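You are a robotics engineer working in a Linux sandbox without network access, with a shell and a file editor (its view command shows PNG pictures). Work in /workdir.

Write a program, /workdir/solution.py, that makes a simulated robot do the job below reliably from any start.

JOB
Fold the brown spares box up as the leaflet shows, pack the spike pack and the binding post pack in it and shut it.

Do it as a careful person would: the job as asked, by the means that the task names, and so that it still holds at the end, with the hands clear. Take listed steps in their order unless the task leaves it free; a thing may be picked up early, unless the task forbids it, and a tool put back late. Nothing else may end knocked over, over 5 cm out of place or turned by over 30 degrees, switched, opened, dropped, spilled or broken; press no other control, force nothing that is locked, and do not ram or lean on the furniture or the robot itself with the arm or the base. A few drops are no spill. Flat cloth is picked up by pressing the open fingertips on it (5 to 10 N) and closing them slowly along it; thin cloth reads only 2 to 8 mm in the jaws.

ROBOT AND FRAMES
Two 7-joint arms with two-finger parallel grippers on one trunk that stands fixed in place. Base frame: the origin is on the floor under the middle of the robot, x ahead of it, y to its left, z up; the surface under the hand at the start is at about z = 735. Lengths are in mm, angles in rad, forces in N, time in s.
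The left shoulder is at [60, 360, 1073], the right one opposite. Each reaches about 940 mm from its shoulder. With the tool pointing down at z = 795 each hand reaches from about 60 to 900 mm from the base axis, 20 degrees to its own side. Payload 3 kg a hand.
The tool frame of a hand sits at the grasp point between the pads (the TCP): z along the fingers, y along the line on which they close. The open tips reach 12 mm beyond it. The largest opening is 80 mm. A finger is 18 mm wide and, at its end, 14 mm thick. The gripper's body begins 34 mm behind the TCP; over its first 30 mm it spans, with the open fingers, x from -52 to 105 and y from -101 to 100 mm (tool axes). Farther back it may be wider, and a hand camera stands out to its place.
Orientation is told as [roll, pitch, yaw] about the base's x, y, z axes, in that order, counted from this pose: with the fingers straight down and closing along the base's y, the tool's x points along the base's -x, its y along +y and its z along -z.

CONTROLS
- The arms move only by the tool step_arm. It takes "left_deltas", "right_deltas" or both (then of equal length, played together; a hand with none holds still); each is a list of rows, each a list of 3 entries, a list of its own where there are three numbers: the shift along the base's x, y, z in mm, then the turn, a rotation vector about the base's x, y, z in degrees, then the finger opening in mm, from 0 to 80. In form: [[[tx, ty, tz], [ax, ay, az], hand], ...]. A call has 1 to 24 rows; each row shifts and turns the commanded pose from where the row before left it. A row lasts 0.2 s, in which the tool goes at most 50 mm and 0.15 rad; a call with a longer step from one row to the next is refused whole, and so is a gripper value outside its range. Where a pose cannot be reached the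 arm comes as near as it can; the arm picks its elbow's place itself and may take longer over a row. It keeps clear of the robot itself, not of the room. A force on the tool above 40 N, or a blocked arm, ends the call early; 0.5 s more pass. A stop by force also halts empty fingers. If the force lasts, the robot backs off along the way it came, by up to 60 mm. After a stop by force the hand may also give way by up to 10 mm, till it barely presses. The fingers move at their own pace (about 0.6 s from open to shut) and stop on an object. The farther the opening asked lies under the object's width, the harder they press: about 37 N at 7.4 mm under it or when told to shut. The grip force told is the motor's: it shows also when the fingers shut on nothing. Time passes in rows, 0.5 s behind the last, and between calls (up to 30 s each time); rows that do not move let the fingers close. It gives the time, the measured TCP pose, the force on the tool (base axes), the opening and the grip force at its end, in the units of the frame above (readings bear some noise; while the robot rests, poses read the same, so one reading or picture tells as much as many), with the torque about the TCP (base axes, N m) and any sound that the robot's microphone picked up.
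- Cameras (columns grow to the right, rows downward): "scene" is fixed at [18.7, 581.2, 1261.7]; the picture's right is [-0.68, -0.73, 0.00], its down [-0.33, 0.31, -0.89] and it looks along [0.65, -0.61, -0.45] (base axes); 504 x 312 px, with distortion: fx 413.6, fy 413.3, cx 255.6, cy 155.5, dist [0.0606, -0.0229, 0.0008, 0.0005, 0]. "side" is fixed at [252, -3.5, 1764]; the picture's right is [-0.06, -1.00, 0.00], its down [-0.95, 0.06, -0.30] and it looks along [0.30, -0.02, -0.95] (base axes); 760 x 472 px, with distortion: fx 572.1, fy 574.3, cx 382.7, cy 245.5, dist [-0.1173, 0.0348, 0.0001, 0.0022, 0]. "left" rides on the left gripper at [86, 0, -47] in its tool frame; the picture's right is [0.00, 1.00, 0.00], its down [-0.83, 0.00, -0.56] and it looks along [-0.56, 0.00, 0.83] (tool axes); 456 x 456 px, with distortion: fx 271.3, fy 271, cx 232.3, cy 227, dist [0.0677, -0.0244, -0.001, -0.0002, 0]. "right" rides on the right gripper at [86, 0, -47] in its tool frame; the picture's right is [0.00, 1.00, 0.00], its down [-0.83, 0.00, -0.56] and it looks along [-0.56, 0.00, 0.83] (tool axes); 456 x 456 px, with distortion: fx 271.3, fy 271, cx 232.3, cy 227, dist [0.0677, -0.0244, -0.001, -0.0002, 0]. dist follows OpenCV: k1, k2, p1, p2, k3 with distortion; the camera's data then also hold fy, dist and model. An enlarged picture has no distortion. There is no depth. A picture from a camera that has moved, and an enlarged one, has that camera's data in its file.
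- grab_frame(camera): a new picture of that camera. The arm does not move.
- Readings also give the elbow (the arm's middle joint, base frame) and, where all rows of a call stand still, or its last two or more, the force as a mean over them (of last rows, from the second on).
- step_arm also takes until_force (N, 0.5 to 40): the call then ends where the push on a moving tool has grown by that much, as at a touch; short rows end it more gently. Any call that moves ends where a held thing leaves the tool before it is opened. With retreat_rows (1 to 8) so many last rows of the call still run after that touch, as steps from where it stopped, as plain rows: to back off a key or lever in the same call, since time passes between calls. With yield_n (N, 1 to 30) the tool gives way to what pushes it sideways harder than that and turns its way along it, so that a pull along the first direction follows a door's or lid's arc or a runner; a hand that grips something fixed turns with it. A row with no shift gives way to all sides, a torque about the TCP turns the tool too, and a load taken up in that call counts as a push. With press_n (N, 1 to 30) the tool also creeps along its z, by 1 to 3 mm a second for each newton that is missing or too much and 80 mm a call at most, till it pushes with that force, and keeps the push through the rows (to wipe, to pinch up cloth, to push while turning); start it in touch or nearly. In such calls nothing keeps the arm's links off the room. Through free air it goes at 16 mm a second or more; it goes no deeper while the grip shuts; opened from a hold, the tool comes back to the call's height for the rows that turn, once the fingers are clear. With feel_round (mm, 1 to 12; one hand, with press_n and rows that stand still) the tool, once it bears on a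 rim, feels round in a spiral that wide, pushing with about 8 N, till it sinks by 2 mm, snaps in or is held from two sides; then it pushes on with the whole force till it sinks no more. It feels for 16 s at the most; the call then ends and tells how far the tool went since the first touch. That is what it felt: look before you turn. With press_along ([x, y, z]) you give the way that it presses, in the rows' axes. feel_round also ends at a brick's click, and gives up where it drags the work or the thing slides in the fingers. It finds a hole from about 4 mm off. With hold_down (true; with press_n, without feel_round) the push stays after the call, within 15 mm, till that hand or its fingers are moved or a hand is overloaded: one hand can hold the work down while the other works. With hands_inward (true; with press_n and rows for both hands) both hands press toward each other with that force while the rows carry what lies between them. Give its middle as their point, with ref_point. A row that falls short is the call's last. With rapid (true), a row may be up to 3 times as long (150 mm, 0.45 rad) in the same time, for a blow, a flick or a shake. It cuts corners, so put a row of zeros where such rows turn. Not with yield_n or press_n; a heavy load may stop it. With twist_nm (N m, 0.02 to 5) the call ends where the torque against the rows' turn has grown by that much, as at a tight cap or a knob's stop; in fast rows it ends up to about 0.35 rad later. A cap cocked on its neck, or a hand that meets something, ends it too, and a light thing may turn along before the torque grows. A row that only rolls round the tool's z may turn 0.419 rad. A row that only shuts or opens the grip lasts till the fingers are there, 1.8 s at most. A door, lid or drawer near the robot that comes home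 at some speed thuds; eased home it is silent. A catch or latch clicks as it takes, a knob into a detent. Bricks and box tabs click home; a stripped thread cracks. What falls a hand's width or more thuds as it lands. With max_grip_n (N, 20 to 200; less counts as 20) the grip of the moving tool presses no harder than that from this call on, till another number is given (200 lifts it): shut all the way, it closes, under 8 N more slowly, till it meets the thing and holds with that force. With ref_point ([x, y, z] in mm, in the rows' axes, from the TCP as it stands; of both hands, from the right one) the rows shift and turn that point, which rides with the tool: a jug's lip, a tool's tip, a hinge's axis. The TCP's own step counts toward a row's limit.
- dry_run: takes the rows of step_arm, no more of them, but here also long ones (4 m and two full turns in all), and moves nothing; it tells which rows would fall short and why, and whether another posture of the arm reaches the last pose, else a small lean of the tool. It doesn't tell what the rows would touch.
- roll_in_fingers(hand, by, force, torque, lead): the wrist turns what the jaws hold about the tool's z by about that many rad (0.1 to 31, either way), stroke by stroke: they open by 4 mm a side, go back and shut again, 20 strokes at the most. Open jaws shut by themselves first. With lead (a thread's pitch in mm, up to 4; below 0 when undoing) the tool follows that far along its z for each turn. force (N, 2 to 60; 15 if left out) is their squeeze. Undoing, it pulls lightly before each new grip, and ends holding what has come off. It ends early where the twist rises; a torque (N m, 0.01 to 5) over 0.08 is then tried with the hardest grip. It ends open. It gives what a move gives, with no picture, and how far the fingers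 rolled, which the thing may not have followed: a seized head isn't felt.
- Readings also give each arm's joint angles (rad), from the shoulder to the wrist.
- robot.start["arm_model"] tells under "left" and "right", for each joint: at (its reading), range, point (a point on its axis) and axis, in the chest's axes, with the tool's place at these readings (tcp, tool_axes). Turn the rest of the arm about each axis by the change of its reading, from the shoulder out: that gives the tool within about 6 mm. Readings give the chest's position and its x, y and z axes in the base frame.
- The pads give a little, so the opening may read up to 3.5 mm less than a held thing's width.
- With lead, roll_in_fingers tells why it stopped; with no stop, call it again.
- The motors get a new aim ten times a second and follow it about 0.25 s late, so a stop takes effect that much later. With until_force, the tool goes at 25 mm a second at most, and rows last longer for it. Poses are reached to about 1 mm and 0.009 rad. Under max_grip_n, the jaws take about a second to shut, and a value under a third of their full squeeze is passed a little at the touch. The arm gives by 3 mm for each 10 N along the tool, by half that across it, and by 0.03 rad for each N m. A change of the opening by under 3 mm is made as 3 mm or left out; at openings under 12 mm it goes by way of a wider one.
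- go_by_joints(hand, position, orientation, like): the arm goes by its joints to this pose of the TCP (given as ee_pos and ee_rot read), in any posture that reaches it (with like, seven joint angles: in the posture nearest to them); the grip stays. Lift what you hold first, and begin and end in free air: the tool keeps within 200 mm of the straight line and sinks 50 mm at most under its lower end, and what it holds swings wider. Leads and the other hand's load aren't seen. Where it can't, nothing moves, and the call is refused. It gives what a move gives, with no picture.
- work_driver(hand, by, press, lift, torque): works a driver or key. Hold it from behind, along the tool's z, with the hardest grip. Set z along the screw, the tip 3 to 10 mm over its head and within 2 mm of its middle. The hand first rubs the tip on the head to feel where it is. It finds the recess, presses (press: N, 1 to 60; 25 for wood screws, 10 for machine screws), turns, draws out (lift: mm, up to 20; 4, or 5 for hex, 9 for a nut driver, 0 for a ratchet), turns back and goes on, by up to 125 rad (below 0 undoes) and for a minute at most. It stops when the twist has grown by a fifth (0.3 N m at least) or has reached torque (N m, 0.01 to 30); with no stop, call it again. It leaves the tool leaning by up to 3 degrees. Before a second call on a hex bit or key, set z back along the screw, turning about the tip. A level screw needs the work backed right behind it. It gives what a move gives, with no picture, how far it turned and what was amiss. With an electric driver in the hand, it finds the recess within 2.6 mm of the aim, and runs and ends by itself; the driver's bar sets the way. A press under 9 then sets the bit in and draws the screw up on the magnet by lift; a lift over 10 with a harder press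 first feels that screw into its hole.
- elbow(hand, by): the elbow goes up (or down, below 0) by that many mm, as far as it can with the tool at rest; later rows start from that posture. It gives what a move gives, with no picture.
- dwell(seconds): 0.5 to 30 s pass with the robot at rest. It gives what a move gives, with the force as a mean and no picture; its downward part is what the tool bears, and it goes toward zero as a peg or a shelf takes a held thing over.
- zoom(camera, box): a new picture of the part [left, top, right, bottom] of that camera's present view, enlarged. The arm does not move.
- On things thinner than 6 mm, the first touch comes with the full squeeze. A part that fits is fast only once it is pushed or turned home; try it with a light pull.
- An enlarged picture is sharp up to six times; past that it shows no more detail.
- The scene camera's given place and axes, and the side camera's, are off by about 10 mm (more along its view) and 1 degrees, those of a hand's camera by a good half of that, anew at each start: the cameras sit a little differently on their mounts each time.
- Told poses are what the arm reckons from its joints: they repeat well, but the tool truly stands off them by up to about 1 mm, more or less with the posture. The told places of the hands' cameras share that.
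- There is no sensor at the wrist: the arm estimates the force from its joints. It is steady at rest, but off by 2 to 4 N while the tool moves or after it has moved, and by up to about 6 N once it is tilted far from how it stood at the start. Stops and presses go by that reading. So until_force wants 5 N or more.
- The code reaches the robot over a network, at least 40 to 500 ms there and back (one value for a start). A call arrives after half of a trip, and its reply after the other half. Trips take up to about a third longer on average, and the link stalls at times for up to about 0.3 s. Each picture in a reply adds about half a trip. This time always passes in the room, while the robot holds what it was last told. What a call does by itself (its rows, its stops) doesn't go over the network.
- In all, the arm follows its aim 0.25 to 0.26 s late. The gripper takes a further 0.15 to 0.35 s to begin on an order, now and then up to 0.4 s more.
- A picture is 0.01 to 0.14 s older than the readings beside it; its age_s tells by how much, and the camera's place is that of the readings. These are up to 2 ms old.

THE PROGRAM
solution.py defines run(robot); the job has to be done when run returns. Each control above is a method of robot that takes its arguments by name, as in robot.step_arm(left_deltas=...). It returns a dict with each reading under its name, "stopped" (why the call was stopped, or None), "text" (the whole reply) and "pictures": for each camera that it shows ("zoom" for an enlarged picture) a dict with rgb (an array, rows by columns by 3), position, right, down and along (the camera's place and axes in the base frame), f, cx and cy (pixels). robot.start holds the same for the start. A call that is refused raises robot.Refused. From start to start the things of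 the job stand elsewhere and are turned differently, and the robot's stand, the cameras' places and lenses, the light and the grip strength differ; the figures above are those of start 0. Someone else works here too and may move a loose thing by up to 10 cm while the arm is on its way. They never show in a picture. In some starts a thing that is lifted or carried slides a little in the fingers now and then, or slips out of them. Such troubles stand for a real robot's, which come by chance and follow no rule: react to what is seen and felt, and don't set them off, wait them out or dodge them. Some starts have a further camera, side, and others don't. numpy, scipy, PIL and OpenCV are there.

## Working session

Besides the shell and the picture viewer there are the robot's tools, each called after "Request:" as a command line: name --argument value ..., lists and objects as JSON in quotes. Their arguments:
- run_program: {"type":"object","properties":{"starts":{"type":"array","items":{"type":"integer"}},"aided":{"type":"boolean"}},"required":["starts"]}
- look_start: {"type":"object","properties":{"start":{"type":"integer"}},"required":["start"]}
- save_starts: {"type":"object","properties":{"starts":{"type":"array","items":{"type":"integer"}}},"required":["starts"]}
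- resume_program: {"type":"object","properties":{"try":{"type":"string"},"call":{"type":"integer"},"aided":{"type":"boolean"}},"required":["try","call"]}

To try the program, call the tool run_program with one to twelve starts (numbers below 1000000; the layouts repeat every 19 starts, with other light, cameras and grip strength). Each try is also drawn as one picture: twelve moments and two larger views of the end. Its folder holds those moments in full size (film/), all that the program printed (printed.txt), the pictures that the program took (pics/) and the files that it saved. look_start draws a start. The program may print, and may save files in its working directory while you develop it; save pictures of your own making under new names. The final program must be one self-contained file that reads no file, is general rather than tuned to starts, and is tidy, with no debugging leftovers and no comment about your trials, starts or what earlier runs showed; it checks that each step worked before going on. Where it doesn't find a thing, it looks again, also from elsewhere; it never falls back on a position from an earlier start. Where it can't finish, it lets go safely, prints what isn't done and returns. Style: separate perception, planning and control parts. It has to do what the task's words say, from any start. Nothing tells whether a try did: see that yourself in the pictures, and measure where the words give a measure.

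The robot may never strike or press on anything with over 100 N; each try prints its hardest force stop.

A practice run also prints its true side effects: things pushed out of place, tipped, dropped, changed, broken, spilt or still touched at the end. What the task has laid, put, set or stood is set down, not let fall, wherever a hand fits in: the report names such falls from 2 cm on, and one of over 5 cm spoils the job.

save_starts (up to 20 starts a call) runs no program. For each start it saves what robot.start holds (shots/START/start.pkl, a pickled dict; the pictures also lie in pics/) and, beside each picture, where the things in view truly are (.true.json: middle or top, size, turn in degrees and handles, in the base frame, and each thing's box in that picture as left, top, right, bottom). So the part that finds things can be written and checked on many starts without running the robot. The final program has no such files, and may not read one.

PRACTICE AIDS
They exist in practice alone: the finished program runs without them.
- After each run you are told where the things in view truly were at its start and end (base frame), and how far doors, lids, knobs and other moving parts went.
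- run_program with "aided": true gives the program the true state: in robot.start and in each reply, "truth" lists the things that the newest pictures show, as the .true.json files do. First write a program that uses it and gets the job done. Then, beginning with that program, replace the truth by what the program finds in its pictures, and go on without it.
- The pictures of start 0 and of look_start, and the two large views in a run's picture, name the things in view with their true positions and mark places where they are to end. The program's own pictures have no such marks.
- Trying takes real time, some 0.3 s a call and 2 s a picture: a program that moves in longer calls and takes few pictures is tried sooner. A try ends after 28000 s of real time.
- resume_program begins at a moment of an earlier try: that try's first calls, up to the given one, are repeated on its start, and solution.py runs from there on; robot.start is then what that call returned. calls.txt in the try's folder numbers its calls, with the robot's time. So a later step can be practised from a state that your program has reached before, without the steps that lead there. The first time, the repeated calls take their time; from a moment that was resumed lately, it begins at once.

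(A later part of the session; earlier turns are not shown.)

```bash
cd /workdir && cat src/d_ctl.py src/z_dev.py; cat sm.py sh.py ctx.py fb.py
```

```text
# ======================================================================== control

GRIP_LIMIT = 21.0
GIVE = 0.40


class Trouble(Exception):
    """A move was stopped, or a step did not give what it should."""


class Touch(Trouble):
    """A guarded move has met something."""


class Arms:
    """Plays strokes as rows and keeps track of what the arms were told."""

    def __init__(self, robot):
        self.robot = robot
        self.reading = robot.start
        self.aim = {hand: Pose(grip=float(np.clip(round(self.opening(hand)), 0, 80))) for hand in HANDS}
        self.anchor(*HANDS)

    def pose(self, hand):
        axes = Rotation.from_euler('xyz', self.reading[hand + '_ee_rot']).as_matrix() @ DOWN
        return Pose(vec(*self.reading[hand + '_ee_pos']), axes)

    def force(self, hand):
        return vec(*self.reading[hand + '_force'])

    def opening(self, hand):
        return self.reading[hand + '_opening']

    def anchor(self, *hands):
        """Count further moves from the measured pose: right in free air, and after a stop."""
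        for hand in hands:
            self.aim[hand] = self.pose(hand)._replace(grip=self.aim[hand].grip)

    def wait(self, seconds):
        self.reading = self.robot.dwell(seconds=seconds)

    def stages(self, paths, step, turn):
        """Cut the hands' paths, which are walked side by side, into poses one row apart."""
        last = {hand: self.aim[hand] for hand in paths}
        stages = []
        for poses in zip(*paths.values()):
            legs = {}
            for hand, pose in zip(paths, poses):
                start = last[hand]
                last[hand] = Pose(*(old if new is None else new for old, new in zip(start, pose)))
                legs[hand] = (start, last[hand].position - start.position,
                              Rotation.from_matrix(last[hand].axes @ start.axes.T).as_rotvec())
            count = max(max(math.ceil(np.linalg.norm(shift) / step), math.ceil(math.degrees(np.linalg.norm(spin)) / turn))
                        for _, shift, spin in legs.values())
            for share in np.linspace(0, 1, max(count, 1) + 1)[1:]:
                stages.append({hand: Pose(start.position + share * shift, cv2.Rodrigues(share * spin)[0] @ start.axes,
                                          last[hand].grip) for hand, (start, shift, spin) in legs.items()})
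        return stages

    def play(self, stages, guard):
        arguments = {'until_force': guard} if guard else {}
        for stage in stages:
            for hand, pose in stage.items():
                spin = Rotation.from_matrix(pose.axes @ self.aim[hand].axes.T).as_rotvec(degrees=True)
                arguments.setdefault(hand + '_deltas', []).append(
                    [(pose.position - self.aim[hand].position).tolist(), spin.tolist(), float(np.clip(pose.grip, 0, 80))])
                self.aim[hand] = pose
        self.reading = self.robot.step_arm(max_grip_n=GRIP_LIMIT, **arguments)
        return self.reading['stopped']

    def move(self, paths, step=40.0, turn=8.0, guard=None):
        """Walk paths in the base frame. Card that slips off a finger stops a call; the move then goes on."""
        stages = self.stages(paths, step, turn)
        for _ in range(6):
            stopped = None
            while stages and not (stopped := self.play(stages[:24], guard)):
                stages = stages[24:]
            if not stopped:
                return
            idle = {hand: self.aim[hand] for hand in HANDS if hand not in paths}
            self.anchor(*HANDS)
            if 'left the tool' not in stopped:
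                raise (Touch if guard else Trouble)(stopped)
            row = re.search(r'stopped in row (\d+)', self.reading['text'])
            stages = [{**idle, **stage} for stage in stages[min(int(row.group(1)) if row else 1, len(stages)) - 1:]]
            stages[:1] = self.stages({hand: [pose] for hand, pose in stages[0].items()}, step, turn)
        raise Trouble('the move was stopped again and again')

    @staticmethod
    def pushing(hand, pose, force):
        """The aim with which the tool pushes with this force at this pose: it lies deeper by what the arm gives."""
        out = vec(*(pose.position[:2] - SHOULDER[hand]), 0)
        length = np.linalg.norm(out)
        frame = np.column_stack([out / length, np.cross(UP, out / length), UP])
        give = vec((0.39, 0, 0.126), (0, 0.5, 0), (0.126, 0, 0.08 + 0.00068 * length))
        return pose._replace(position=pose.position + frame @ give @ frame.T @ force)

    def follow(self, hand, place, strokes):
        """Play strokes that are planned in the frame of this place."""
        for stroke in strokes:
            poses = [place.carry(pose) for pose in stroke.poses]
            if stroke.push is not None:
                poses = [self.pushing(hand, pose, place.axes @ stroke.push) for pose in poses]
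            self.move({hand: poses + [Pose()] * stroke.rest}, stroke.step, stroke.turn, stroke.guard)
            if stroke.wait:
                self.wait(stroke.wait)
            if stroke.in_air:
                self.anchor(hand)

    def fly(self, place, poses):
        """Both hands, or one, through free air."""
        self.move({hand: [place.carry(pose)] for hand, pose in poses.items()})
        self.anchor(*poses)

    def shift(self, hand, offset, step=3.0):
        self.move({hand: [Pose(self.aim[hand].position + offset), Pose(), Pose()]}, step)

    def rise(self, hand, height):
        """Straight up, till the fingertips are at least this high over the bench."""
        position = self.aim[hand].position
        if position[2] < BENCH_Z + TIP + height:
            self.move({hand: [Pose(vec(*position[:2], BENCH_Z + TIP + height))]}, 25)
            self.anchor(hand)

    def lower(self, hand, height):
        """Straight down, till the hand meets something or the fingertips are this high over the bench."""
        with suppress(Touch):
            self.move({hand: [Pose(vec(*self.aim[hand].position[:2], BENCH_Z + TIP + height))]}, 5, guard=9)

    def open_up(self, hand):
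        """Take the push off the hand, then open its fingers clear of what they held."""
        opened = Pose(grip=max(self.aim[hand].grip, self.opening(hand) + 24))
        self.move({hand: [Pose(self.pose(hand).position), Pose(), opened] + [Pose()] * 3}, 5)

    def bear_down(self, hand, place, pose, force):
        """From just above, press on what lies at this pose, and trim the push by feel."""
        unloaded = self.force(hand)[2]
        self.follow(hand, place, [Stroke([pose], 3, push=-force * UP, rest=2)])
        for _ in range(2):
            missing = force - (self.force(hand)[2] - unloaded)
            if abs(missing) < 2.5:
                return
            self.shift(hand, -UP * np.clip(GIVE * missing, -4, 4))
        if self.force(hand)[2] - unloaded < force / 2:
            raise Trouble('the hand found nothing to press on')

    def solids(self, seen_from):
        for hand in HANDS:
            pose = self.pose(hand)
            for solid in hand_solids(self.opening(hand), hand != seen_from):
                yield solid @ pose.axes.T + pose.position

    def picture(self, hand):
        return self.robot.grab_frame(camera=hand)['pictures'][hand]




# ======================================================================== DEV HARNESS
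import pickle, base64, time, traceback
SH={'left side':'far side','right side':'near side','left front ear':'far front ear','right front ear':'near front ear','left back ear':'far back ear','right back ear':'near back ear','front wall':'front wall','wall top':'wall top','inner wall':'inner wall','back wall':'back wall','lid':'lid','lid flap':'flap','left lid wing':'far wing','right lid wing':'near wing'}
AB={'far side':'FS','near side':'NS','far front ear':'FF','near front ear':'NF','far back ear':'FB','near back ear':'NB','front wall':'FW','wall top':'WT','inner wall':'IW','back wall':'BW','lid':'LID','flap':'FL','far wing':'FWG','near wing':'NWG'}
PIV={'far side':(91.5,0),'near side':(-91.5,0),'front wall':(0,86.7),'back wall':(0,-86),'lid':(0,-137),'flap':(0,-300),'wall top':(0,138),'inner wall':(0,145),'far wing':(87,-220),'near wing':(-87,-220)}
_print=print
LOG=open('log.txt','w')
def print(*a): _print(*a); log('PRINT',*a)
def log(*a): _print(*a,file=LOG); LOG.flush()
class Spy:
    def __init__(s,r,n0): s.r=r; s.Refused=r.Refused; s.n=n0; s.T={}; s.fresh=set(); s.start=r.start; s.job=None; s.clock=0; s.tilt={}; s.note(r.start)
    def note(s,r):
        s.fresh=set(); s.clock=r.get('clock',s.clock)
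        for t in r.get('truth') or []:
            k=t['name'].replace('brown spares box ',''); k=SH.get(k,k); s.T[k]=t; s.fresh.add(k)
    def true_place(s):
        T=s.T
        if 'brown spares box' not in T: return None
        a=[(0,0.3)]; w=[T['brown spares box']['centre'][:2]]
        for k,p in PIV.items():
            if k in s.fresh and T[k]['pivot'][2]<738.5: a.append(p); w.append(T[k]['pivot'][:2])
        a=np.array(a,float); w=np.array(w,float); da=a-a.mean(0); dw=w-w.mean(0); y0=T['brown spares box']['yaw']-180
        H=np.array([np.sum(da*dw),np.sum(da[:,0]*dw[:,1]-da[:,1]*dw[:,0])])+1e4*vec(cos(y0),sin(y0))
        yaw=math.degrees(math.atan2(H[1],H[0]))
        return Place(*(w.mean(0)-rot('z',yaw)[:2,:2]@a.mean(0)),yaw)
    def ang(s): return ' '.join(f"{AB[k]}{'=' if k in s.fresh else '~'}{s.T[k]['now']:.0f}" for k in AB if k in s.T and abs(s.T[k]['now'])>1.5)
    def __getattr__(s,name):
        f=getattr(s.r,name)
        def g(**k):
            r=f(**k); s.n+=1; s.note(r)
            if name in('step_arm','dwell'):
                p=s.true_place() or s.job.box.place or BASE; out=f'[{s.n}] {r["clock"]:.0f}s'
                for h in HANDS:
                    if h+'_deltas' in k or name=='dwell':
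                        R=Rotation.from_euler('xyz',r[h+'_ee_rot']).as_matrix()@DOWN
                        q=p.from_base(vec(*r[h+'_ee_pos'])+R[:,2]*12); F=p.axes.T@vec(*r[h+'_force'])
                        out+=' %s(%.0f,%.0f,%.1f) F%.0f,%.0f,%.0f w%.0f g%.0f'%(h[0].upper(),*q,*F,r[h+'_opening'],r[h+'_grasp_force'])
                        s.tilt[h]=(math.degrees(math.asin(R[2,1])),float(vec(*r[h+'_torque'])@R[:,0]))
                log('   ',out,'|',s.ang(),'| box %.0f %.0f %.1f'%p)
                for ln in r['text'].split('\n'):
                    if re.search('stopped|heard|out of reach|short',ln) and 'stops so far' not in ln: log('    !!',ln[:170])
            return r
        return g
class DevJob(Job):
    def __init__(s,r): super().__init__(r); s.spy=r; r.job=s; s.meta=[]
    def view(s,hand):
        v=super().view(hand); v.n=s.spy.n
        s.meta.append(dict(n=s.spy.n,hand=hand,solids=np.array(list(s.arms.solids(hand))),mount=s.cameras[hand].mount.copy(),cast=s.cameras[hand].cast,place=s.box.place and tuple(s.box.place),folds=dict(s.box.folds),doubt=dict(s.box.doubt),true=s.spy.true_place() and tuple(s.spy.true_place()),tf={k:s.spy.T[k]['now'] for k in AB if k in s.spy.T},packs={k:(*s.spy.T[k]['centre'],s.spy.T[k]['yaw']) for k in PACK_SIZE if k in s.spy.T}))
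        return v
    def report(s,tag):
        t=s.spy.true_place(); p=s.box.place
        e='err %.1f %.1f %.1f'%(p.x-t.x,p.y-t.y,p.yaw-t.yaw) if t and p else ''
        fo=' '.join(f"{AB[k]}{s.box.folds[k]:.0f}"+(f"/{s.spy.T[k]['now']:.0f}" if k in s.spy.T else '') for k in AB if s.box.doubt[k]>0)
        log(f'  [{s.spy.n}] {tag} at %.0f %.0f %.1f'%(p or BASE),e,'q',' '.join('%.2f'%q for q in QS),fo); QS.clear()
    def look(s,hands,*c):
        try: return super().look(hands,*c)
        finally: s.report('LOOK '+''.join(h[0] for h in hands))
    def see_pack(s,v,name):
        f=super().see_pack(v,name); t=s.spy.T.get(name)
        if f: log('    pack',v.n,name[:5],np.round(f[0]),'miss %.1f'%f[1],t and (t['centre'],wrap(t['yaw'],180)))
        return f
QS=[]
_fit=BoxEstimate.fit
def fit(self,*a,**k):
    q=_fit(self,*a,**k); QS.append(q); return q
BoxEstimate.fit=fit
def get_state(j): return dict(cams={h:(c.mount,c.cast) for h,c in j.cameras.items()},place=j.box.place and tuple(j.box.place),folds=j.box.folds,doubt=j.box.doubt,bench=j.bench and (j.bench.edge,np.minimum(j.bench.distance,250).astype(np.uint8)),packs={k:tuple(v) for k,v in j.packs.items()},holding={h:(v if isinstance(v,str) else tuple(v)) for h,v in j.holding.items()},aim={h:tuple(v) for h,v in j.arms.aim.items()},T=j.spy.T,fs=j.front_states)
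def set_state(j,d):
    for h,(m,c) in d['cams'].items(): j.cameras[h].mount,j.cameras[h].cast=m,c
    j.box.place=Place(*d['place']); j.box.folds=d['folds']; j.box.doubt=d['doubt']
    j.bench=Bench.__new__(Bench); j.bench.edge,j.bench.distance=d['bench'][0],d['bench'][1].astype(float)
    j.packs={k:Place(*v) for k,v in d['packs'].items()}; j.holding={h:(v if isinstance(v,str) else Hold(*v)) for h,v in d['holding'].items()}
    j.arms.aim={h:Pose(*v) for h,v in d['aim'].items()}; j.spy.T={**d['T'],**j.spy.T}
def run(robot):
    import zlib
    first,n0=(RESUME[0],RESUME[1]) if RESUME else (0,0)
    spy=Spy(robot,n0)
    if 'left_ee_pos' not in spy.start: spy.start=robot.dwell(seconds=.5); spy.n+=1
    job=DevJob(spy)
    if RESUME: set_state(job,pickle.loads(zlib.decompress(base64.b64decode(RESUME[2]))))
    steps=job.steps()
    try:
        for i,(name,step) in enumerate(steps):
            if i<first: continue
            if i>LAST: break
            if i: pickle.dump((i,spy.n,get_state(job)),open(f'state{i}.pkl','wb'))
            log(f'==== {i} {name} call {spy.n}'); step(); job.report('end of step')
            if i==0: log('  edge',job.bench.edge,'mounts',[c.mount.round(1) for c in job.cameras.values()],'tray',job.work_place())
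        else: print('DONE',spy.clock); job.back_off()
    except (Trouble,robot.Refused) as e:
        print(f'FAILED in {i} {name}: {e}'[:200]); job.back_off()
    except Exception:
        print(traceback.format_exc()[-700:])
    finally: pickle.dump(job.meta,open('meta.pkl','wb'))
import sys,re,glob
# python3 sm.py RUNPREFIX : per start, calls per step, prints, first bends, worst look errors
for d in sorted(glob.glob(f'/workdir/runs/{sys.argv[1]}*'),key=lambda p:int(p.split('start')[-1])):
    try: L=open(d+'/log.txt').read().split('\n')
    except FileNotFoundError: continue
    st=[(int(m.group(1)),int(m.group(2))) for l in L if (m:=re.match(r'==== (\d) .* call (\d+)',l))]
    last=[int(m.group(1)) for l in L if (m:=re.match(r'\s*\[(\d+)\]',l))][-1]
    ns=[n for _,n in st]+[last]
    print(d.split('/')[-1],' '.join(f'{i}:{b-a}' for (i,a),b in zip(st,ns[1:])),'|',[l for l in L if '| box' in l][-1].split('|',1)[1].replace('~','=')[:150].replace('=',''))
    n=0
    for l in L:
        if m:=re.match(r'\s*\[(\d+)\]',l): n=m.group(1)
        if l.startswith('PRINT') and 'DONE' not in l or 'out of reach' in l or 'left the tool' in l: print('    ',n,re.sub(r'\(the readings.*|; the commanded.*|the force on the tool|approached as far as the arm can','',l.strip())[:130])
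        if (m:=re.search(r'LOOK .* err (\S+) (\S+) (\S+) q',l)) and (max(abs(float(m.group(1))),abs(float(m.group(2))))>4.5 or abs(float(m.group(3)))>1.5): print('    ',l.strip()[:70])
import sys,re,glob
# python3 sh.py run from to [nolook]
d=glob.glob(f'/workdir/runs/{sys.argv[1]}')[0]; a,b=int(sys.argv[2]),int(sys.argv[3]); keep=sys.argv[4].split(',') if len(sys.argv)>4 else None
n=0
for ln in open(d+'/log.txt'):
    m=re.match(r'\s*\[(\d+)\]',ln)
    if m: n=int(m.group(1))
    if a<=n<=b:
        ln=ln.strip()
        if keep is not None: ln=re.sub(r' (FS|NS|FF|NF|FB|NB|FW|WT|IW|BW|LID|FL|FWG|NWG)[=~]?-?\d+(/-?\d+)?',lambda m:m.group(0) if m.group(1) in keep else '',ln)
        print(ln.replace('the force on the tool passed its limit at','').replace('(the readings are from after the stop); the commanded pose is now the measured one','')[:170])
import sys,re,glob
# python3 ctx.py run pattern before after keep
d=glob.glob(f'/workdir/runs/{sys.argv[1]}')[0]; L=open(d+'/log.txt').read().split('\n'); b,a=int(sys.argv[3]),int(sys.argv[4]); keep=sys.argv[5].split(',')
for i,l in enumerate(L):
    if re.search(sys.argv[2],l):
        for ln in L[max(i-b,0):i+a+1]:
            ln=re.sub(r' (FS|NS|FF|NF|FB|NB|FW|WT|IW|BW|LID|FL|FWG|NWG)[=~]?-?\d+(/-?\d+)?',lambda m:m.group(0) if m.group(1) in keep else '',ln.strip())
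            print(ln.replace('the force on the tool passed its limit at','').replace('(the readings are from after the stop)','').replace('; the commanded pose is now the measured one','').replace(' | box',' |')[:140])
        print(); 
        if len(sys.argv)<=6: break
import sys,re,glob
# first bends: force and pose when squeezed, at the top, box slide, rest angle
for d in sorted(glob.glob(f'/workdir/runs/{sys.argv[1]}*'),key=lambda p:int(p.split('start')[-1])):
    L=[l for l in open(d+'/log.txt') if '| box' in l]
    R=[]
    for l in L:
        m=re.match(r'\s*\[(\d+)\] \d+s ([LR])\((\S+?),(\S+?),(\S+?)\) F(\S+?),(\S+?),(\S+?) w(\d+) g(\d+) \|(.*)\| box (\S+) (\S+) (\S+)',l)
        if m: R.append((int(m[1]),m[2],*map(float,m.groups()[2:10]),dict((k,int(v)) for k,v in re.findall(r'(\w+)[=~](-?\d+)',m[11])),*map(float,m.groups()[11:])))
    out=[]
    for i in range(2,len(R)-2):
        a,b,c,e=R[i-1],R[i],R[i+1],R[i+2]
        if b[4]<6 and a[4]<6 and 50<b[8]<70 and c[4]>9 and b[7]>5 and a[7]>5:
            k={(True,False):'FS',(False,False):'NS',(True,True):'FWG',(False,True):'NWG'}[(b[2]>0,b[3]<-100)] if abs(b[2])>50 else ('FL' if b[3]<0 else 'IW')
            ax=5 if abs(b[2])>50 else 6
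            sl=((c[11]-a[11])**2+(c[12]-a[12])**2)**.5
            out.append(f'{k:3s}[{b[0]}] z{b[4]:.1f} H{abs(b[ax]):.0f} N{b[7]:.0f} g{b[9]:.0f} > H{abs(c[ax]):.0f} N{c[7]:.0f} g{c[9]:.0f} top{c[10].get(k,0)} rest{e[10].get(k,0)} slide{sl:.0f}')
    print(d.split('/')[-1]); print('\n'.join('   '+o for o in out))
```

```bash
cd /workdir && cat src/e_job.py
```

```text
# ======================================================================== the job

GOOD_FIT = 0.5
TRIES = 6
FRONT = ('front wall', 'wall top', 'inner wall')


def angles(name, low, high, step=4.0):
    return [{name: angle} for angle in np.arange(low, high + 0.1, step)]


class Job:
    """The steps of the job. Each looks before it acts, checks what came of it and tries again if need be."""

    def __init__(self, robot):
        self.arms = Arms(robot)
        self.cameras = {hand: Camera() for hand in HANDS}
        self.box = BoxEstimate()
        self.bench = None
        self.packs = {}
        self.holding = {}
        self.front_states = FRONT_UNROLLED

    def steps(self):
        return [('find the blank', self.survey),
                ('lay the blank square', self.lay_out),
                ('fold the sides up', self.fold_sides),
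                ('fold the ears in', self.fold_ears),
                ('roll the front wall over and lock its tabs', self.lock_front),
                ('crease the flap', self.crease_flap),
                ('crease the wings', self.crease_wings),
                ('raise the back wall', self.raise_back),
                ('pack the two packs', self.pack_all),
                ('shut the lid', self.shut)]

    def repeat(self, what, is_done, action, check):
        """Act and check till it is done. After trouble both hands let go, and the check says how things stand."""
        for _ in range(TRIES):
            if is_done():
                return
            try:
                action()
                check()
            except Trouble as trouble:
                print(f'{what}: {trouble}')
                self.back_off()
                check()
        if not is_done():
            raise Trouble(f'{what}: no success in {TRIES} tries')

    # ---------------------------------------------------------------- looking

    def view(self, hand):
        return View(self.cameras[hand], self.arms.picture(hand), list(self.arms.solids(hand)))

    def look(self, hands, *choices):
        """Update the box from the cameras of these hands, as they stand; each choice lists angles to pick from."""
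        views = [self.view(hand) for hand in hands]
        place, folds = self.box.place, dict(self.box.folds)
        for anywhere in (False, True):
            if anywhere:
                self.box.search(views, place.yaw + np.arange(-40, 41, 4))
                self.box.fit(views, (24, 14, 7))
            for _ in range(2 if choices else 1):
                for options in choices:
                    self.box.choose(views, options)
                fit = self.box.fit(views)
            if fit >= GOOD_FIT:
                return views
            self.box.place, self.box.folds = place, dict(folds)
        raise Trouble('the box is not where and how it was expected')

    def look_from(self, poses, *choices):
        """Look from these poses over the box; if it is not made out, look again from higher up."""
        for hand in poses:
            self.arms.rise(hand, 110)
        self.arms.fly(self.box.place, poses)
        try:
            views = self.look(list(poses), *choices)
        except Trouble:
            self.back_off()
            for hand in HANDS:
                self.arms.rise(hand, 270)
            self.arms.fly(self.box.place, HIGH_LOOKOUT)
            views = self.look(HANDS, *choices)
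        self.note_packs(views)

    def overlook(self, *choices):
        """Look from above with each hand that is free."""
        poses = {**LOOKOUT, 'right': BEHIND_LID} if self.lid_angle() > 10 else LOOKOUT
        self.look_from({hand: poses[hand] for hand in HANDS if hand not in self.holding}, *choices)

    def approach(self, hand, pose):
        """Hover at a pose in the box's frame and look again, till the box is found where it was expected."""
        self.let_go(hand)
        self.arms.rise(hand, 90)
        for _ in range(TRIES):
            place = self.box.place
            self.do(hand, [flight(pose)])
            self.look([hand])
            if math.dist(place[:2], self.box.place[:2]) < 12 and abs(place.yaw - self.box.place.yaw) < 5:
                return
        raise Trouble('the box does not stay in its place')

    # ---------------------------------------------------------------- holding

    def do(self, hand, strokes):
        self.arms.follow(hand, self.box.place, strokes)

    def hold(self, hold):
        """Press the card on the bench with the open fingertips."""
        if self.holding.get(hold.hand) == hold:
            return
        self.approach(hold.hand, hold_pose(hold, 100))
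        self.check_place()
        self.do(hold.hand, [flight(hold_pose(hold, 8), step=25)])
        self.holding[hold.hand] = hold
        self.arms.bear_down(hold.hand, self.box.place, hold_pose(hold, 0), hold.force)

    def grip_side(self):
        if self.holding.get('right') == 'side':
            return
        self.approach('right', side_grip_pose(-95, 110, 44))
        self.check_place()
        self.holding['right'] = 'side'
        self.do('right', plan_side_grip())
        if not 1.0 < self.arms.opening('right') < 9:
            raise Trouble('the side is not in the fingers')

    def grip_front(self):
        if self.holding.get('left') == 'front wall':
            return
        self.approach('left', wall_pinch(110, grip=44))
        self.holding['left'] = 'front wall'
        packed = any(self.floor_at(place) for place in self.packs.values())
        self.do('left', plan_front_grip(32.0 if packed else PINCH_HEIGHT))
        if not 5 < self.arms.opening('left') < 13:
            raise Trouble('the front wall is not in the fingers')

    def hold_wall_top(self, lean):
        if self.holding.get('left') == 'wall top':
            return
        self.approach('left', wall_top_pose(130, 0))
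        self.check_place(2 * ROOM_TO_DRIFT)
        self.holding['left'] = 'wall top'
        self.do('left', plan_wall_top_hold(lean))

    def let_go(self, *hands):
        for hand in hands:
            held = self.holding.pop(hand, None)
            if held in PACK_SIZE and self.arms.opening(hand) > 15:
                self.arms.lower(hand, 6)
            if held is not None or self.arms.aim[hand].grip < 30:
                self.arms.open_up(hand)
                self.arms.rise(hand, 90)

    def back_off(self):
        """Both hands let go and rise, a free one first."""
        for hand in sorted(HANDS, key=self.holding.__contains__):
            for _ in range(2):
                with suppress(Trouble):
                    self.let_go(hand)
                    self.arms.rise(hand, 110)
        if self.lid_angle() > 10:
            self.arms.rise('right', 270)
            self.arms.fly(self.box.place, {'right': BEHIND_LID})

    # ---------------------------------------------------------------- finding and laying out

    def survey(self):
        for points in SURVEY_POINTS:
            self.arms.fly(BASE, {hand: tool(point, DOWN, 80) for hand, point in zip(HANDS, points)})
            wide = [self.view(hand) for hand in HANDS]
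            self.box.search(wide, range(-90, 91, 4))
            if self.box.fit(wide) < 0.3:
                continue
            close = []
            for poses in CALIBRATION_POSES:
                self.arms.fly(self.box.place, dict(zip(HANDS, poses)))
                close += [self.view(hand) for hand in HANDS]
            if self.box.fit(wide + close, cameras=list(self.cameras.values())) > 0.72:
                self.bench = Bench(wide + close, list(panel_solids(self.box.place, self.box.folds)))
                self.note_packs(wide + close)
                return
            for camera in self.cameras.values():
                camera.mount = np.zeros(6)
        raise Trouble('the blank was not found')

    def is_locked(self):
        return self.box.folds['front wall'] > 80

    def work_place(self):
        return work_place(self.box.place, self.bench.edge, LID_REACHES if self.is_locked() else TRAY_REACHES)

    def is_in_place(self, slack=6.0):
        place, goal = self.box.place, self.work_place()
        return abs(place.x - goal.x) < slack and abs(place.y - goal.y) < 2 * slack and abs(place.yaw) < slack / 2

    def check_place(self, slack=ROOM_TO_DRIFT):
        if not self.is_in_place(slack):
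            raise Trouble('the box has left its place')

    def pack_to_move(self):
        """A pack, if any, that lies where room is needed or where the hand cannot stand upright, and a place for it."""
        for name in PACK_SIZE:
            if name not in self.packs:
                self.search_pack(name)
        goal = self.work_place()
        needed = room_needed(self.box.place, goal, work_place(goal, self.bench.edge, LID_REACHES))
        for name, place in sorted(self.packs.items(), key=lambda item: -item[1].y):
            if room_left(pack_rim(name, place), needed) < 6 or stretch('left', place) > REACH:
                others = [self.packs[other] for other in PACK_SIZE if other != name]
                spot = parking_place(name, place, needed, self.bench, others, goal.x + 130)
                if math.dist(spot[:2], place[:2]) > 8 or abs(wrap(spot.yaw - place.yaw, 180)) > 15:
                    return name, spot
        return None

    def lay_out(self, slack=6.0):
        """Move the packs out of the way, and slide the blank square to where both hands reach all of it."""
        for _ in range(2 * TRIES):
            try:
                if errand := self.pack_to_move():
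                    name, spot = errand
                    self.put(name, self.pick(name), spot, 38.0)
                elif self.is_in_place(slack):
                    return
                else:
                    self.slide(self.work_place())
            except Trouble as trouble:
                print(f'laying out: {trouble}')
                self.back_off()
            self.overlook()
        self.check_place()

    def slide(self, goal):
        """Drag the blank under the fingertips of both hands; it lags behind them by about a quarter."""
        self.back_off()
        before = self.box.place
        self.look_from(slide_poses(110))
        place = self.box.place
        if math.dist(before[:2], place[:2]) > 12:
            return

        def pressed(frames):
            return {hand: [self.arms.pushing(hand, frame.carry(pose), -9 * UP) for frame in frames]
                    for hand, pose in slide_poses(CARD).items()}

        self.arms.fly(place, slide_poses(30))
        self.arms.fly(place, slide_poses(10))
        self.arms.move(pressed([place]), 3)
        places = [place.toward(goal, share) for share in np.linspace(0, 1.25, 7)[1:]]
        self.arms.move(pressed(places), 2.2, 2)
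        self.box.place = goal
        self.arms.fly(places[-1], slide_poses(60))

    def draw_tray(self, slack=6.0):
        """Draw the tray by its front wall to where the left hand reaches the back wall."""
        for _ in range(TRIES):
            if self.is_in_place(slack):
                return
            self.grip_front()
            self.let_go('right')
            place, goal, aim = self.box.place, self.work_place(), self.arms.aim['left']
            held = Pose(place.from_base(aim.position), place.axes.T @ aim.axes)
            self.arms.move({'left': [goal.carry(held), Pose(), Pose()]}, 6, 1)
            self.box.place = goal
            self.overlook()

    # ---------------------------------------------------------------- the packs

    def floor_at(self, place):
        inside = gap_to((SIDE_X, BACK_Y, FRONT_Y), self.box.place.from_base(place.origin)[None]) < 0
        return CARD if inside else 0.0

    def see_pack(self, view, name):
        found = find_pack(view, name)
        if found and self.floor_at(found.place):
            found = find_pack(view, name, CARD)
        if found and found.place.x > self.bench.edge and stretch('left', found.place) < REACH + 200:
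            return found
        return None

    def note_packs(self, views):
        """A pack that is seen from afar near its known place keeps that place."""
        for name in PACK_SIZE:
            found = [item for view in views if (item := self.see_pack(view, name))]
            if found:
                place = min(found, key=lambda item: item.miss).place
                if name not in self.packs or math.dist(place[:2], self.packs[name][:2]) > 15:
                    self.packs[name] = facing_robot(place)

    def search_pack(self, name):
        self.let_go('left')
        self.arms.rise('left', 200)
        for x, y in SEARCH_POINTS:
            self.arms.fly(BASE, {'left': tool((x, y, 260), DOWN, 80)})
            self.note_packs([self.view('left')])
            if name in self.packs:
                return
        raise Trouble(f'the {name} was not found')

    def close_in(self, name):
        """Bring the left hand down over a pack, looking anew at each height."""
        self.let_go('left')
        heights = [110, 55]
        for _ in range(2 * TRIES):
            if name not in self.packs:
                self.search_pack(name)
            place = self.packs[name]
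            self.arms.rise('left', heights[0])
            height = max(heights[0], 75) if self.floor_at(place) else heights[0]
            self.arms.fly(BASE, {'left': pack_pose(place, height, PACK_SIZE[name][1] + 26)})
            found = self.see_pack(self.view('left'), name)
            if found is None:
                del self.packs[name]
            else:
                self.packs[name] = found.place._replace(yaw=place.yaw + wrap(found.place.yaw - place.yaw, 180))
            if found is None or math.dist(found.place[:2], place[:2]) > 12:
                heights = [110, 55]
            elif not (heights := heights[1:]):
                return self.packs[name]
        raise Trouble(f'the {name} was not seen from close by')

    def pick(self, name):
        """Take a pack across its width; tell the hand's pose in the pack's frame."""
        place = self.close_in(name)
        floor = self.floor_at(place)
        grasp = pack_pose(place, floor + grasp_height(place, PACK_SIZE[name][1] + 26))
        self.arms.follow('left', BASE, [flight(pack_pose(place, floor + 36), step=15), Stroke([grasp], 5, guard=14)])
        self.holding['left'] = name
        self.arms.follow('left', BASE, [gripping(0, rest=5)])
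        self.check_grasp(name)
        return Pose(place.from_base(grasp.position) - floor * UP, place.axes.T @ grasp.axes)

    def check_grasp(self, name):
        if abs(self.arms.opening('left') - PACK_SIZE[name][1]) > 7:
            raise Trouble(f'the {name} is not in the fingers')

    def put(self, name, grasp, spot, clearance):
        """Carry the held pack with its underside this high, and set it down."""
        def at(place, height):
            return place.carry(grasp._replace(position=grasp.position + height * UP))

        floor = self.floor_at(spot)
        for stroke in (flight(at(self.packs[name], clearance), step=15), flight(at(spot, clearance), step=25),
                       flight(at(spot, floor + 18), step=15)):
            self.arms.follow('left', BASE, [stroke])
            self.check_grasp(name)
        with suppress(Touch):
            self.arms.follow('left', BASE, [Stroke([at(spot, floor - 1)], 4, guard=9)])
        self.packs[name] = spot
        del self.holding['left']
        self.arms.follow('left', BASE, [gripping(PACK_SIZE[name][1] + 10, rest=3), flight(at(spot, 100), step=25)])

    def is_packed(self, name):
        return name in self.packs and leaves_room_for_lid(self.box.place.from_base(pack_rim(name, self.packs[name])))

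    def stow(self, name):
        self.draw_tray(ROOM_TO_DRIFT)
        self.let_go('left')
        others = [self.box.place.from_base(place.origin) for other, place in self.packs.items()
                  if other != name and self.floor_at(place)]
        spot, place = spot_in_box(others), self.box.place
        self.put(name, self.pick(name), Place(*place.to_base(spot)[:2], place.yaw - 90), 70.0)

    def look_into_box(self, name):
        self.packs.pop(name, None)
        self.look_from({'left': TRAY_LOOKOUT})

    def pack_all(self):
        for name in PACK_SIZE:
            self.repeat(f'packing the {name}', partial(self.is_packed, name), partial(self.stow, name),
                        partial(self.look_into_box, name))

    # ---------------------------------------------------------------- the tray

    def is_folded(self, name, least):
        return self.box.folds[name] > least

    def bend_and_fold(self, name, crease, top):
        """Start a panel if it lies flat, then fold it over; a second time a little farther."""
        self.approach('right', crease.hover(100))
        if self.box.folds[name] < 8:
            self.do('right', plan_first_bend(crease))
            self.box.expect(name, 0.35 * crease.first_bend, 8)
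            self.do('right', [flight(crease.hover())])
            self.look(['right'])
            if self.box.folds[name] < 6:
                return
        if self.box.folds[name] > 0.45 * top:
            top += 6
        self.do('right', plan_fold(crease, self.box.folds[name], top))
        self.box.expect(name, min(0.57 * top, 95), 5)

    def fold_side(self, sx):
        self.lay_out(ROOM_TO_DRIFT)
        self.hold(INNER_WALL_HOLD)
        self.bend_and_fold(side_name(sx), side_crease(sx), 168)

    def look_at_side(self, sx):
        name, ears = side_name(sx), [ear_name(sx, sy) for sy in (1, -1)]
        self.box.doubt.update(dict.fromkeys([name] + ears, 5))
        self.overlook([{name: a, **dict.fromkeys(ears, -20 if a > 80 else 0)} for a in range(0, 112, 4)],
                      *[angles(ear, -60, 10, 7) for ear in ears])

    def fold_sides(self):
        for sx in (1, -1):
            self.repeat(f'folding the {side_name(sx)}', partial(self.is_folded, side_name(sx), 85),
                        partial(self.fold_side, sx), partial(self.look_at_side, sx))

    def fold_ear(self, sx, sy):
        hand, hold = ('left', EARS_HOLD) if sy > 0 else ('right', INNER_WALL_HOLD)
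        self.lay_out(ROOM_TO_DRIFT)
        self.hold(hold)
        self.approach(hand, ear_pose(hand, sx, sy, -18, 32, 64, 110))
        self.do(hand, plan_ear(hand, sx, sy))
        self.box.expect(ear_name(sx, sy), 86, 2)

    def fold_ears(self):
        for sy, sx in itertools.product((-1, 1), (1, -1)):
            name = ear_name(sx, sy)
            self.repeat(f'folding the {name}', partial(self.is_folded, name, 70), partial(self.fold_ear, sx, sy),
                        partial(self.overlook, [{name: angle} for angle in (86, -40, -20, 0, 20)]))
        self.box.trust(0.5)

    def expect_front(self, folds, doubt):
        for name, angle in zip(FRONT, folds):
            self.box.expect(name, angle, doubt)

    def roll_front(self):
        if not self.is_folded('front wall', 30):
            self.lay_out(ROOM_TO_DRIFT)
        self.grip_side()
        self.approach('left', tool((0, 170, 120), DOWN, 66))
        if not self.is_folded('front wall', 30):
            if sum(self.box.folds[name] for name in FRONT) < 12:
                self.do('left', plan_first_bend(INNER_WALL_CREASE))
            self.do('left', plan_front_wall())
            self.expect_front(FRONT_RAISED, 8)
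            self.look(['left'], self.front_options())
        if self.is_folded('front wall', 30):
            self.holding['left'] = 'front wall'
            rolled = self.box.folds['wall top'] + self.box.folds['inner wall'] > 85
            self.do('left', plan_take_over() if rolled else plan_roll_over())
            self.front_states = FRONT_ROLLED
            self.do('left', plan_fold_down())
            self.drive_tabs_home()

    def drive_tabs_home(self):
        self.do('left', [gripping(0, rest=4)])
        for _ in range(2 * TRIES):
            if self.arms.opening('left') < 12.5:
                break
            self.do('left', plan_tab_nudge(self.arms.opening('left')))
        else:
            raise Trouble('the inner wall did not close up to the front wall')
        self.do('left', plan_tab_push())
        self.arms.open_up('left')
        self.do('left', [flight(wall_pinch(75, grip=None), step=25), flight(seating_pose(WALL_HEIGHT + 8))])
        self.arms.bear_down('left', self.box.place, seating_pose(WALL_HEIGHT), 24)
        self.let_go('left')
        self.expect_front(FRONT_LOCKED, 2)

    def front_options(self):
        return [dict(zip(FRONT, state)) for state in self.front_states]

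    def look_at_front(self):
        self.overlook(self.front_options())

    def lock_front(self):
        self.repeat('locking the front wall', self.is_locked, self.roll_front, self.look_at_front)
        self.expect_front(FRONT_LOCKED, 0)
        for sx in (1, -1):
            for name, angle in ((side_name(sx), 90), (ear_name(sx, 1), 90), (ear_name(sx, -1), 87)):
                self.box.expect(name, angle, 0)
        self.let_go('right')

    # ---------------------------------------------------------------- the lid

    def fold_flap(self):
        self.draw_tray()
        self.grip_front()
        self.bend_and_fold('flap', FLAP_CREASE, 100)

    def look_at_flap(self):
        self.box.doubt['flap'] = 5
        self.look_from({'right': FLAP_CREASE.hover(130)}, angles('flap', 0, 100))

    def crease_flap(self):
        self.repeat('creasing the flap', partial(self.is_folded, 'flap', 46), self.fold_flap, self.look_at_flap)

    def fold_wing(self, sx):
        self.draw_tray(ROOM_TO_DRIFT / 2)
        self.arms.rise('right', 100)
        self.do('right', [flight(WING_LOOKOUT)])
        self.hold(WINGS_HOLD)
        self.bend_and_fold(wing_name(sx), wing_crease(sx), 168)

    def look_at_wing(self, sx):
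        self.box.doubt[wing_name(sx)] = 5
        self.look_from({'right': WING_LOOKOUT}, angles(wing_name(sx), 0, 120))

    def crease_wings(self):
        for sx in (-1, 1):
            self.repeat(f'creasing the {wing_name(sx)}', partial(self.is_folded, wing_name(sx), 86),
                        partial(self.fold_wing, sx), partial(self.look_at_wing, sx))
        self.box.trust(0.5)

    def lid_angle(self):
        return self.box.folds['back wall'] + self.box.folds['lid']

    def expect_lid(self, wall, lid, doubt=5.0):
        self.box.expect('back wall', wall, doubt)
        self.box.expect('lid', lid, doubt)

    def look_at_lid(self):
        self.let_go('left')
        self.look_from({'left': LID_LOOKOUT}, [{'back wall': wall, 'lid': lid} for wall, lid in LID_STATES])

    def lift_lid(self):
        self.draw_tray(1.5 * ROOM_TO_DRIFT)
        self.hold_wall_top(25)
        flat = self.lid_angle() < 18
        self.expect_lid(40, 16)
        self.do('right', (plan_lid_lift(75) if flat else []) + plan_lid_raise() + plan_lid_release())

    def raise_back(self):
        self.repeat('raising the back wall', lambda: self.lid_angle() > 42, self.lift_lid, self.look_at_lid)

    def close_lid(self):
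        self.draw_tray(1.5 * ROOM_TO_DRIFT)
        self.hold_wall_top(30)
        self.do('right', plan_lid_raise() + plan_lid_takeover())
        del self.holding['left']
        self.do('left', [flight(wall_top_pose(85, 30)), flight(flap_push(150, 170, 15))])
        self.expect_lid(90, max(38, self.box.folds['lid']), 3)
        self.look(['left'])
        self.do('right', plan_lid_lowering())
        self.expect_lid(89, 68, 3)
        self.look(['left'])
        for hand, strokes in plan_tucking():
            self.do(hand, strokes)

    def shut(self):
        self.repeat('shutting the lid', lambda: self.lid_angle() > 176, self.close_lid, self.look_at_lid)


def run(robot):
    job = Job(robot)
    steps = job.steps()
    for number, (_, step) in enumerate(steps):
        try:
            step()
        except (Trouble, robot.Refused) as trouble:
            print(f'Stopped: {trouble}. Not done: ' + '; '.join(name for name, _ in steps[number:]))
            break
    else:
        print('The box is folded up, packed and shut.')
    job.back_off()
```

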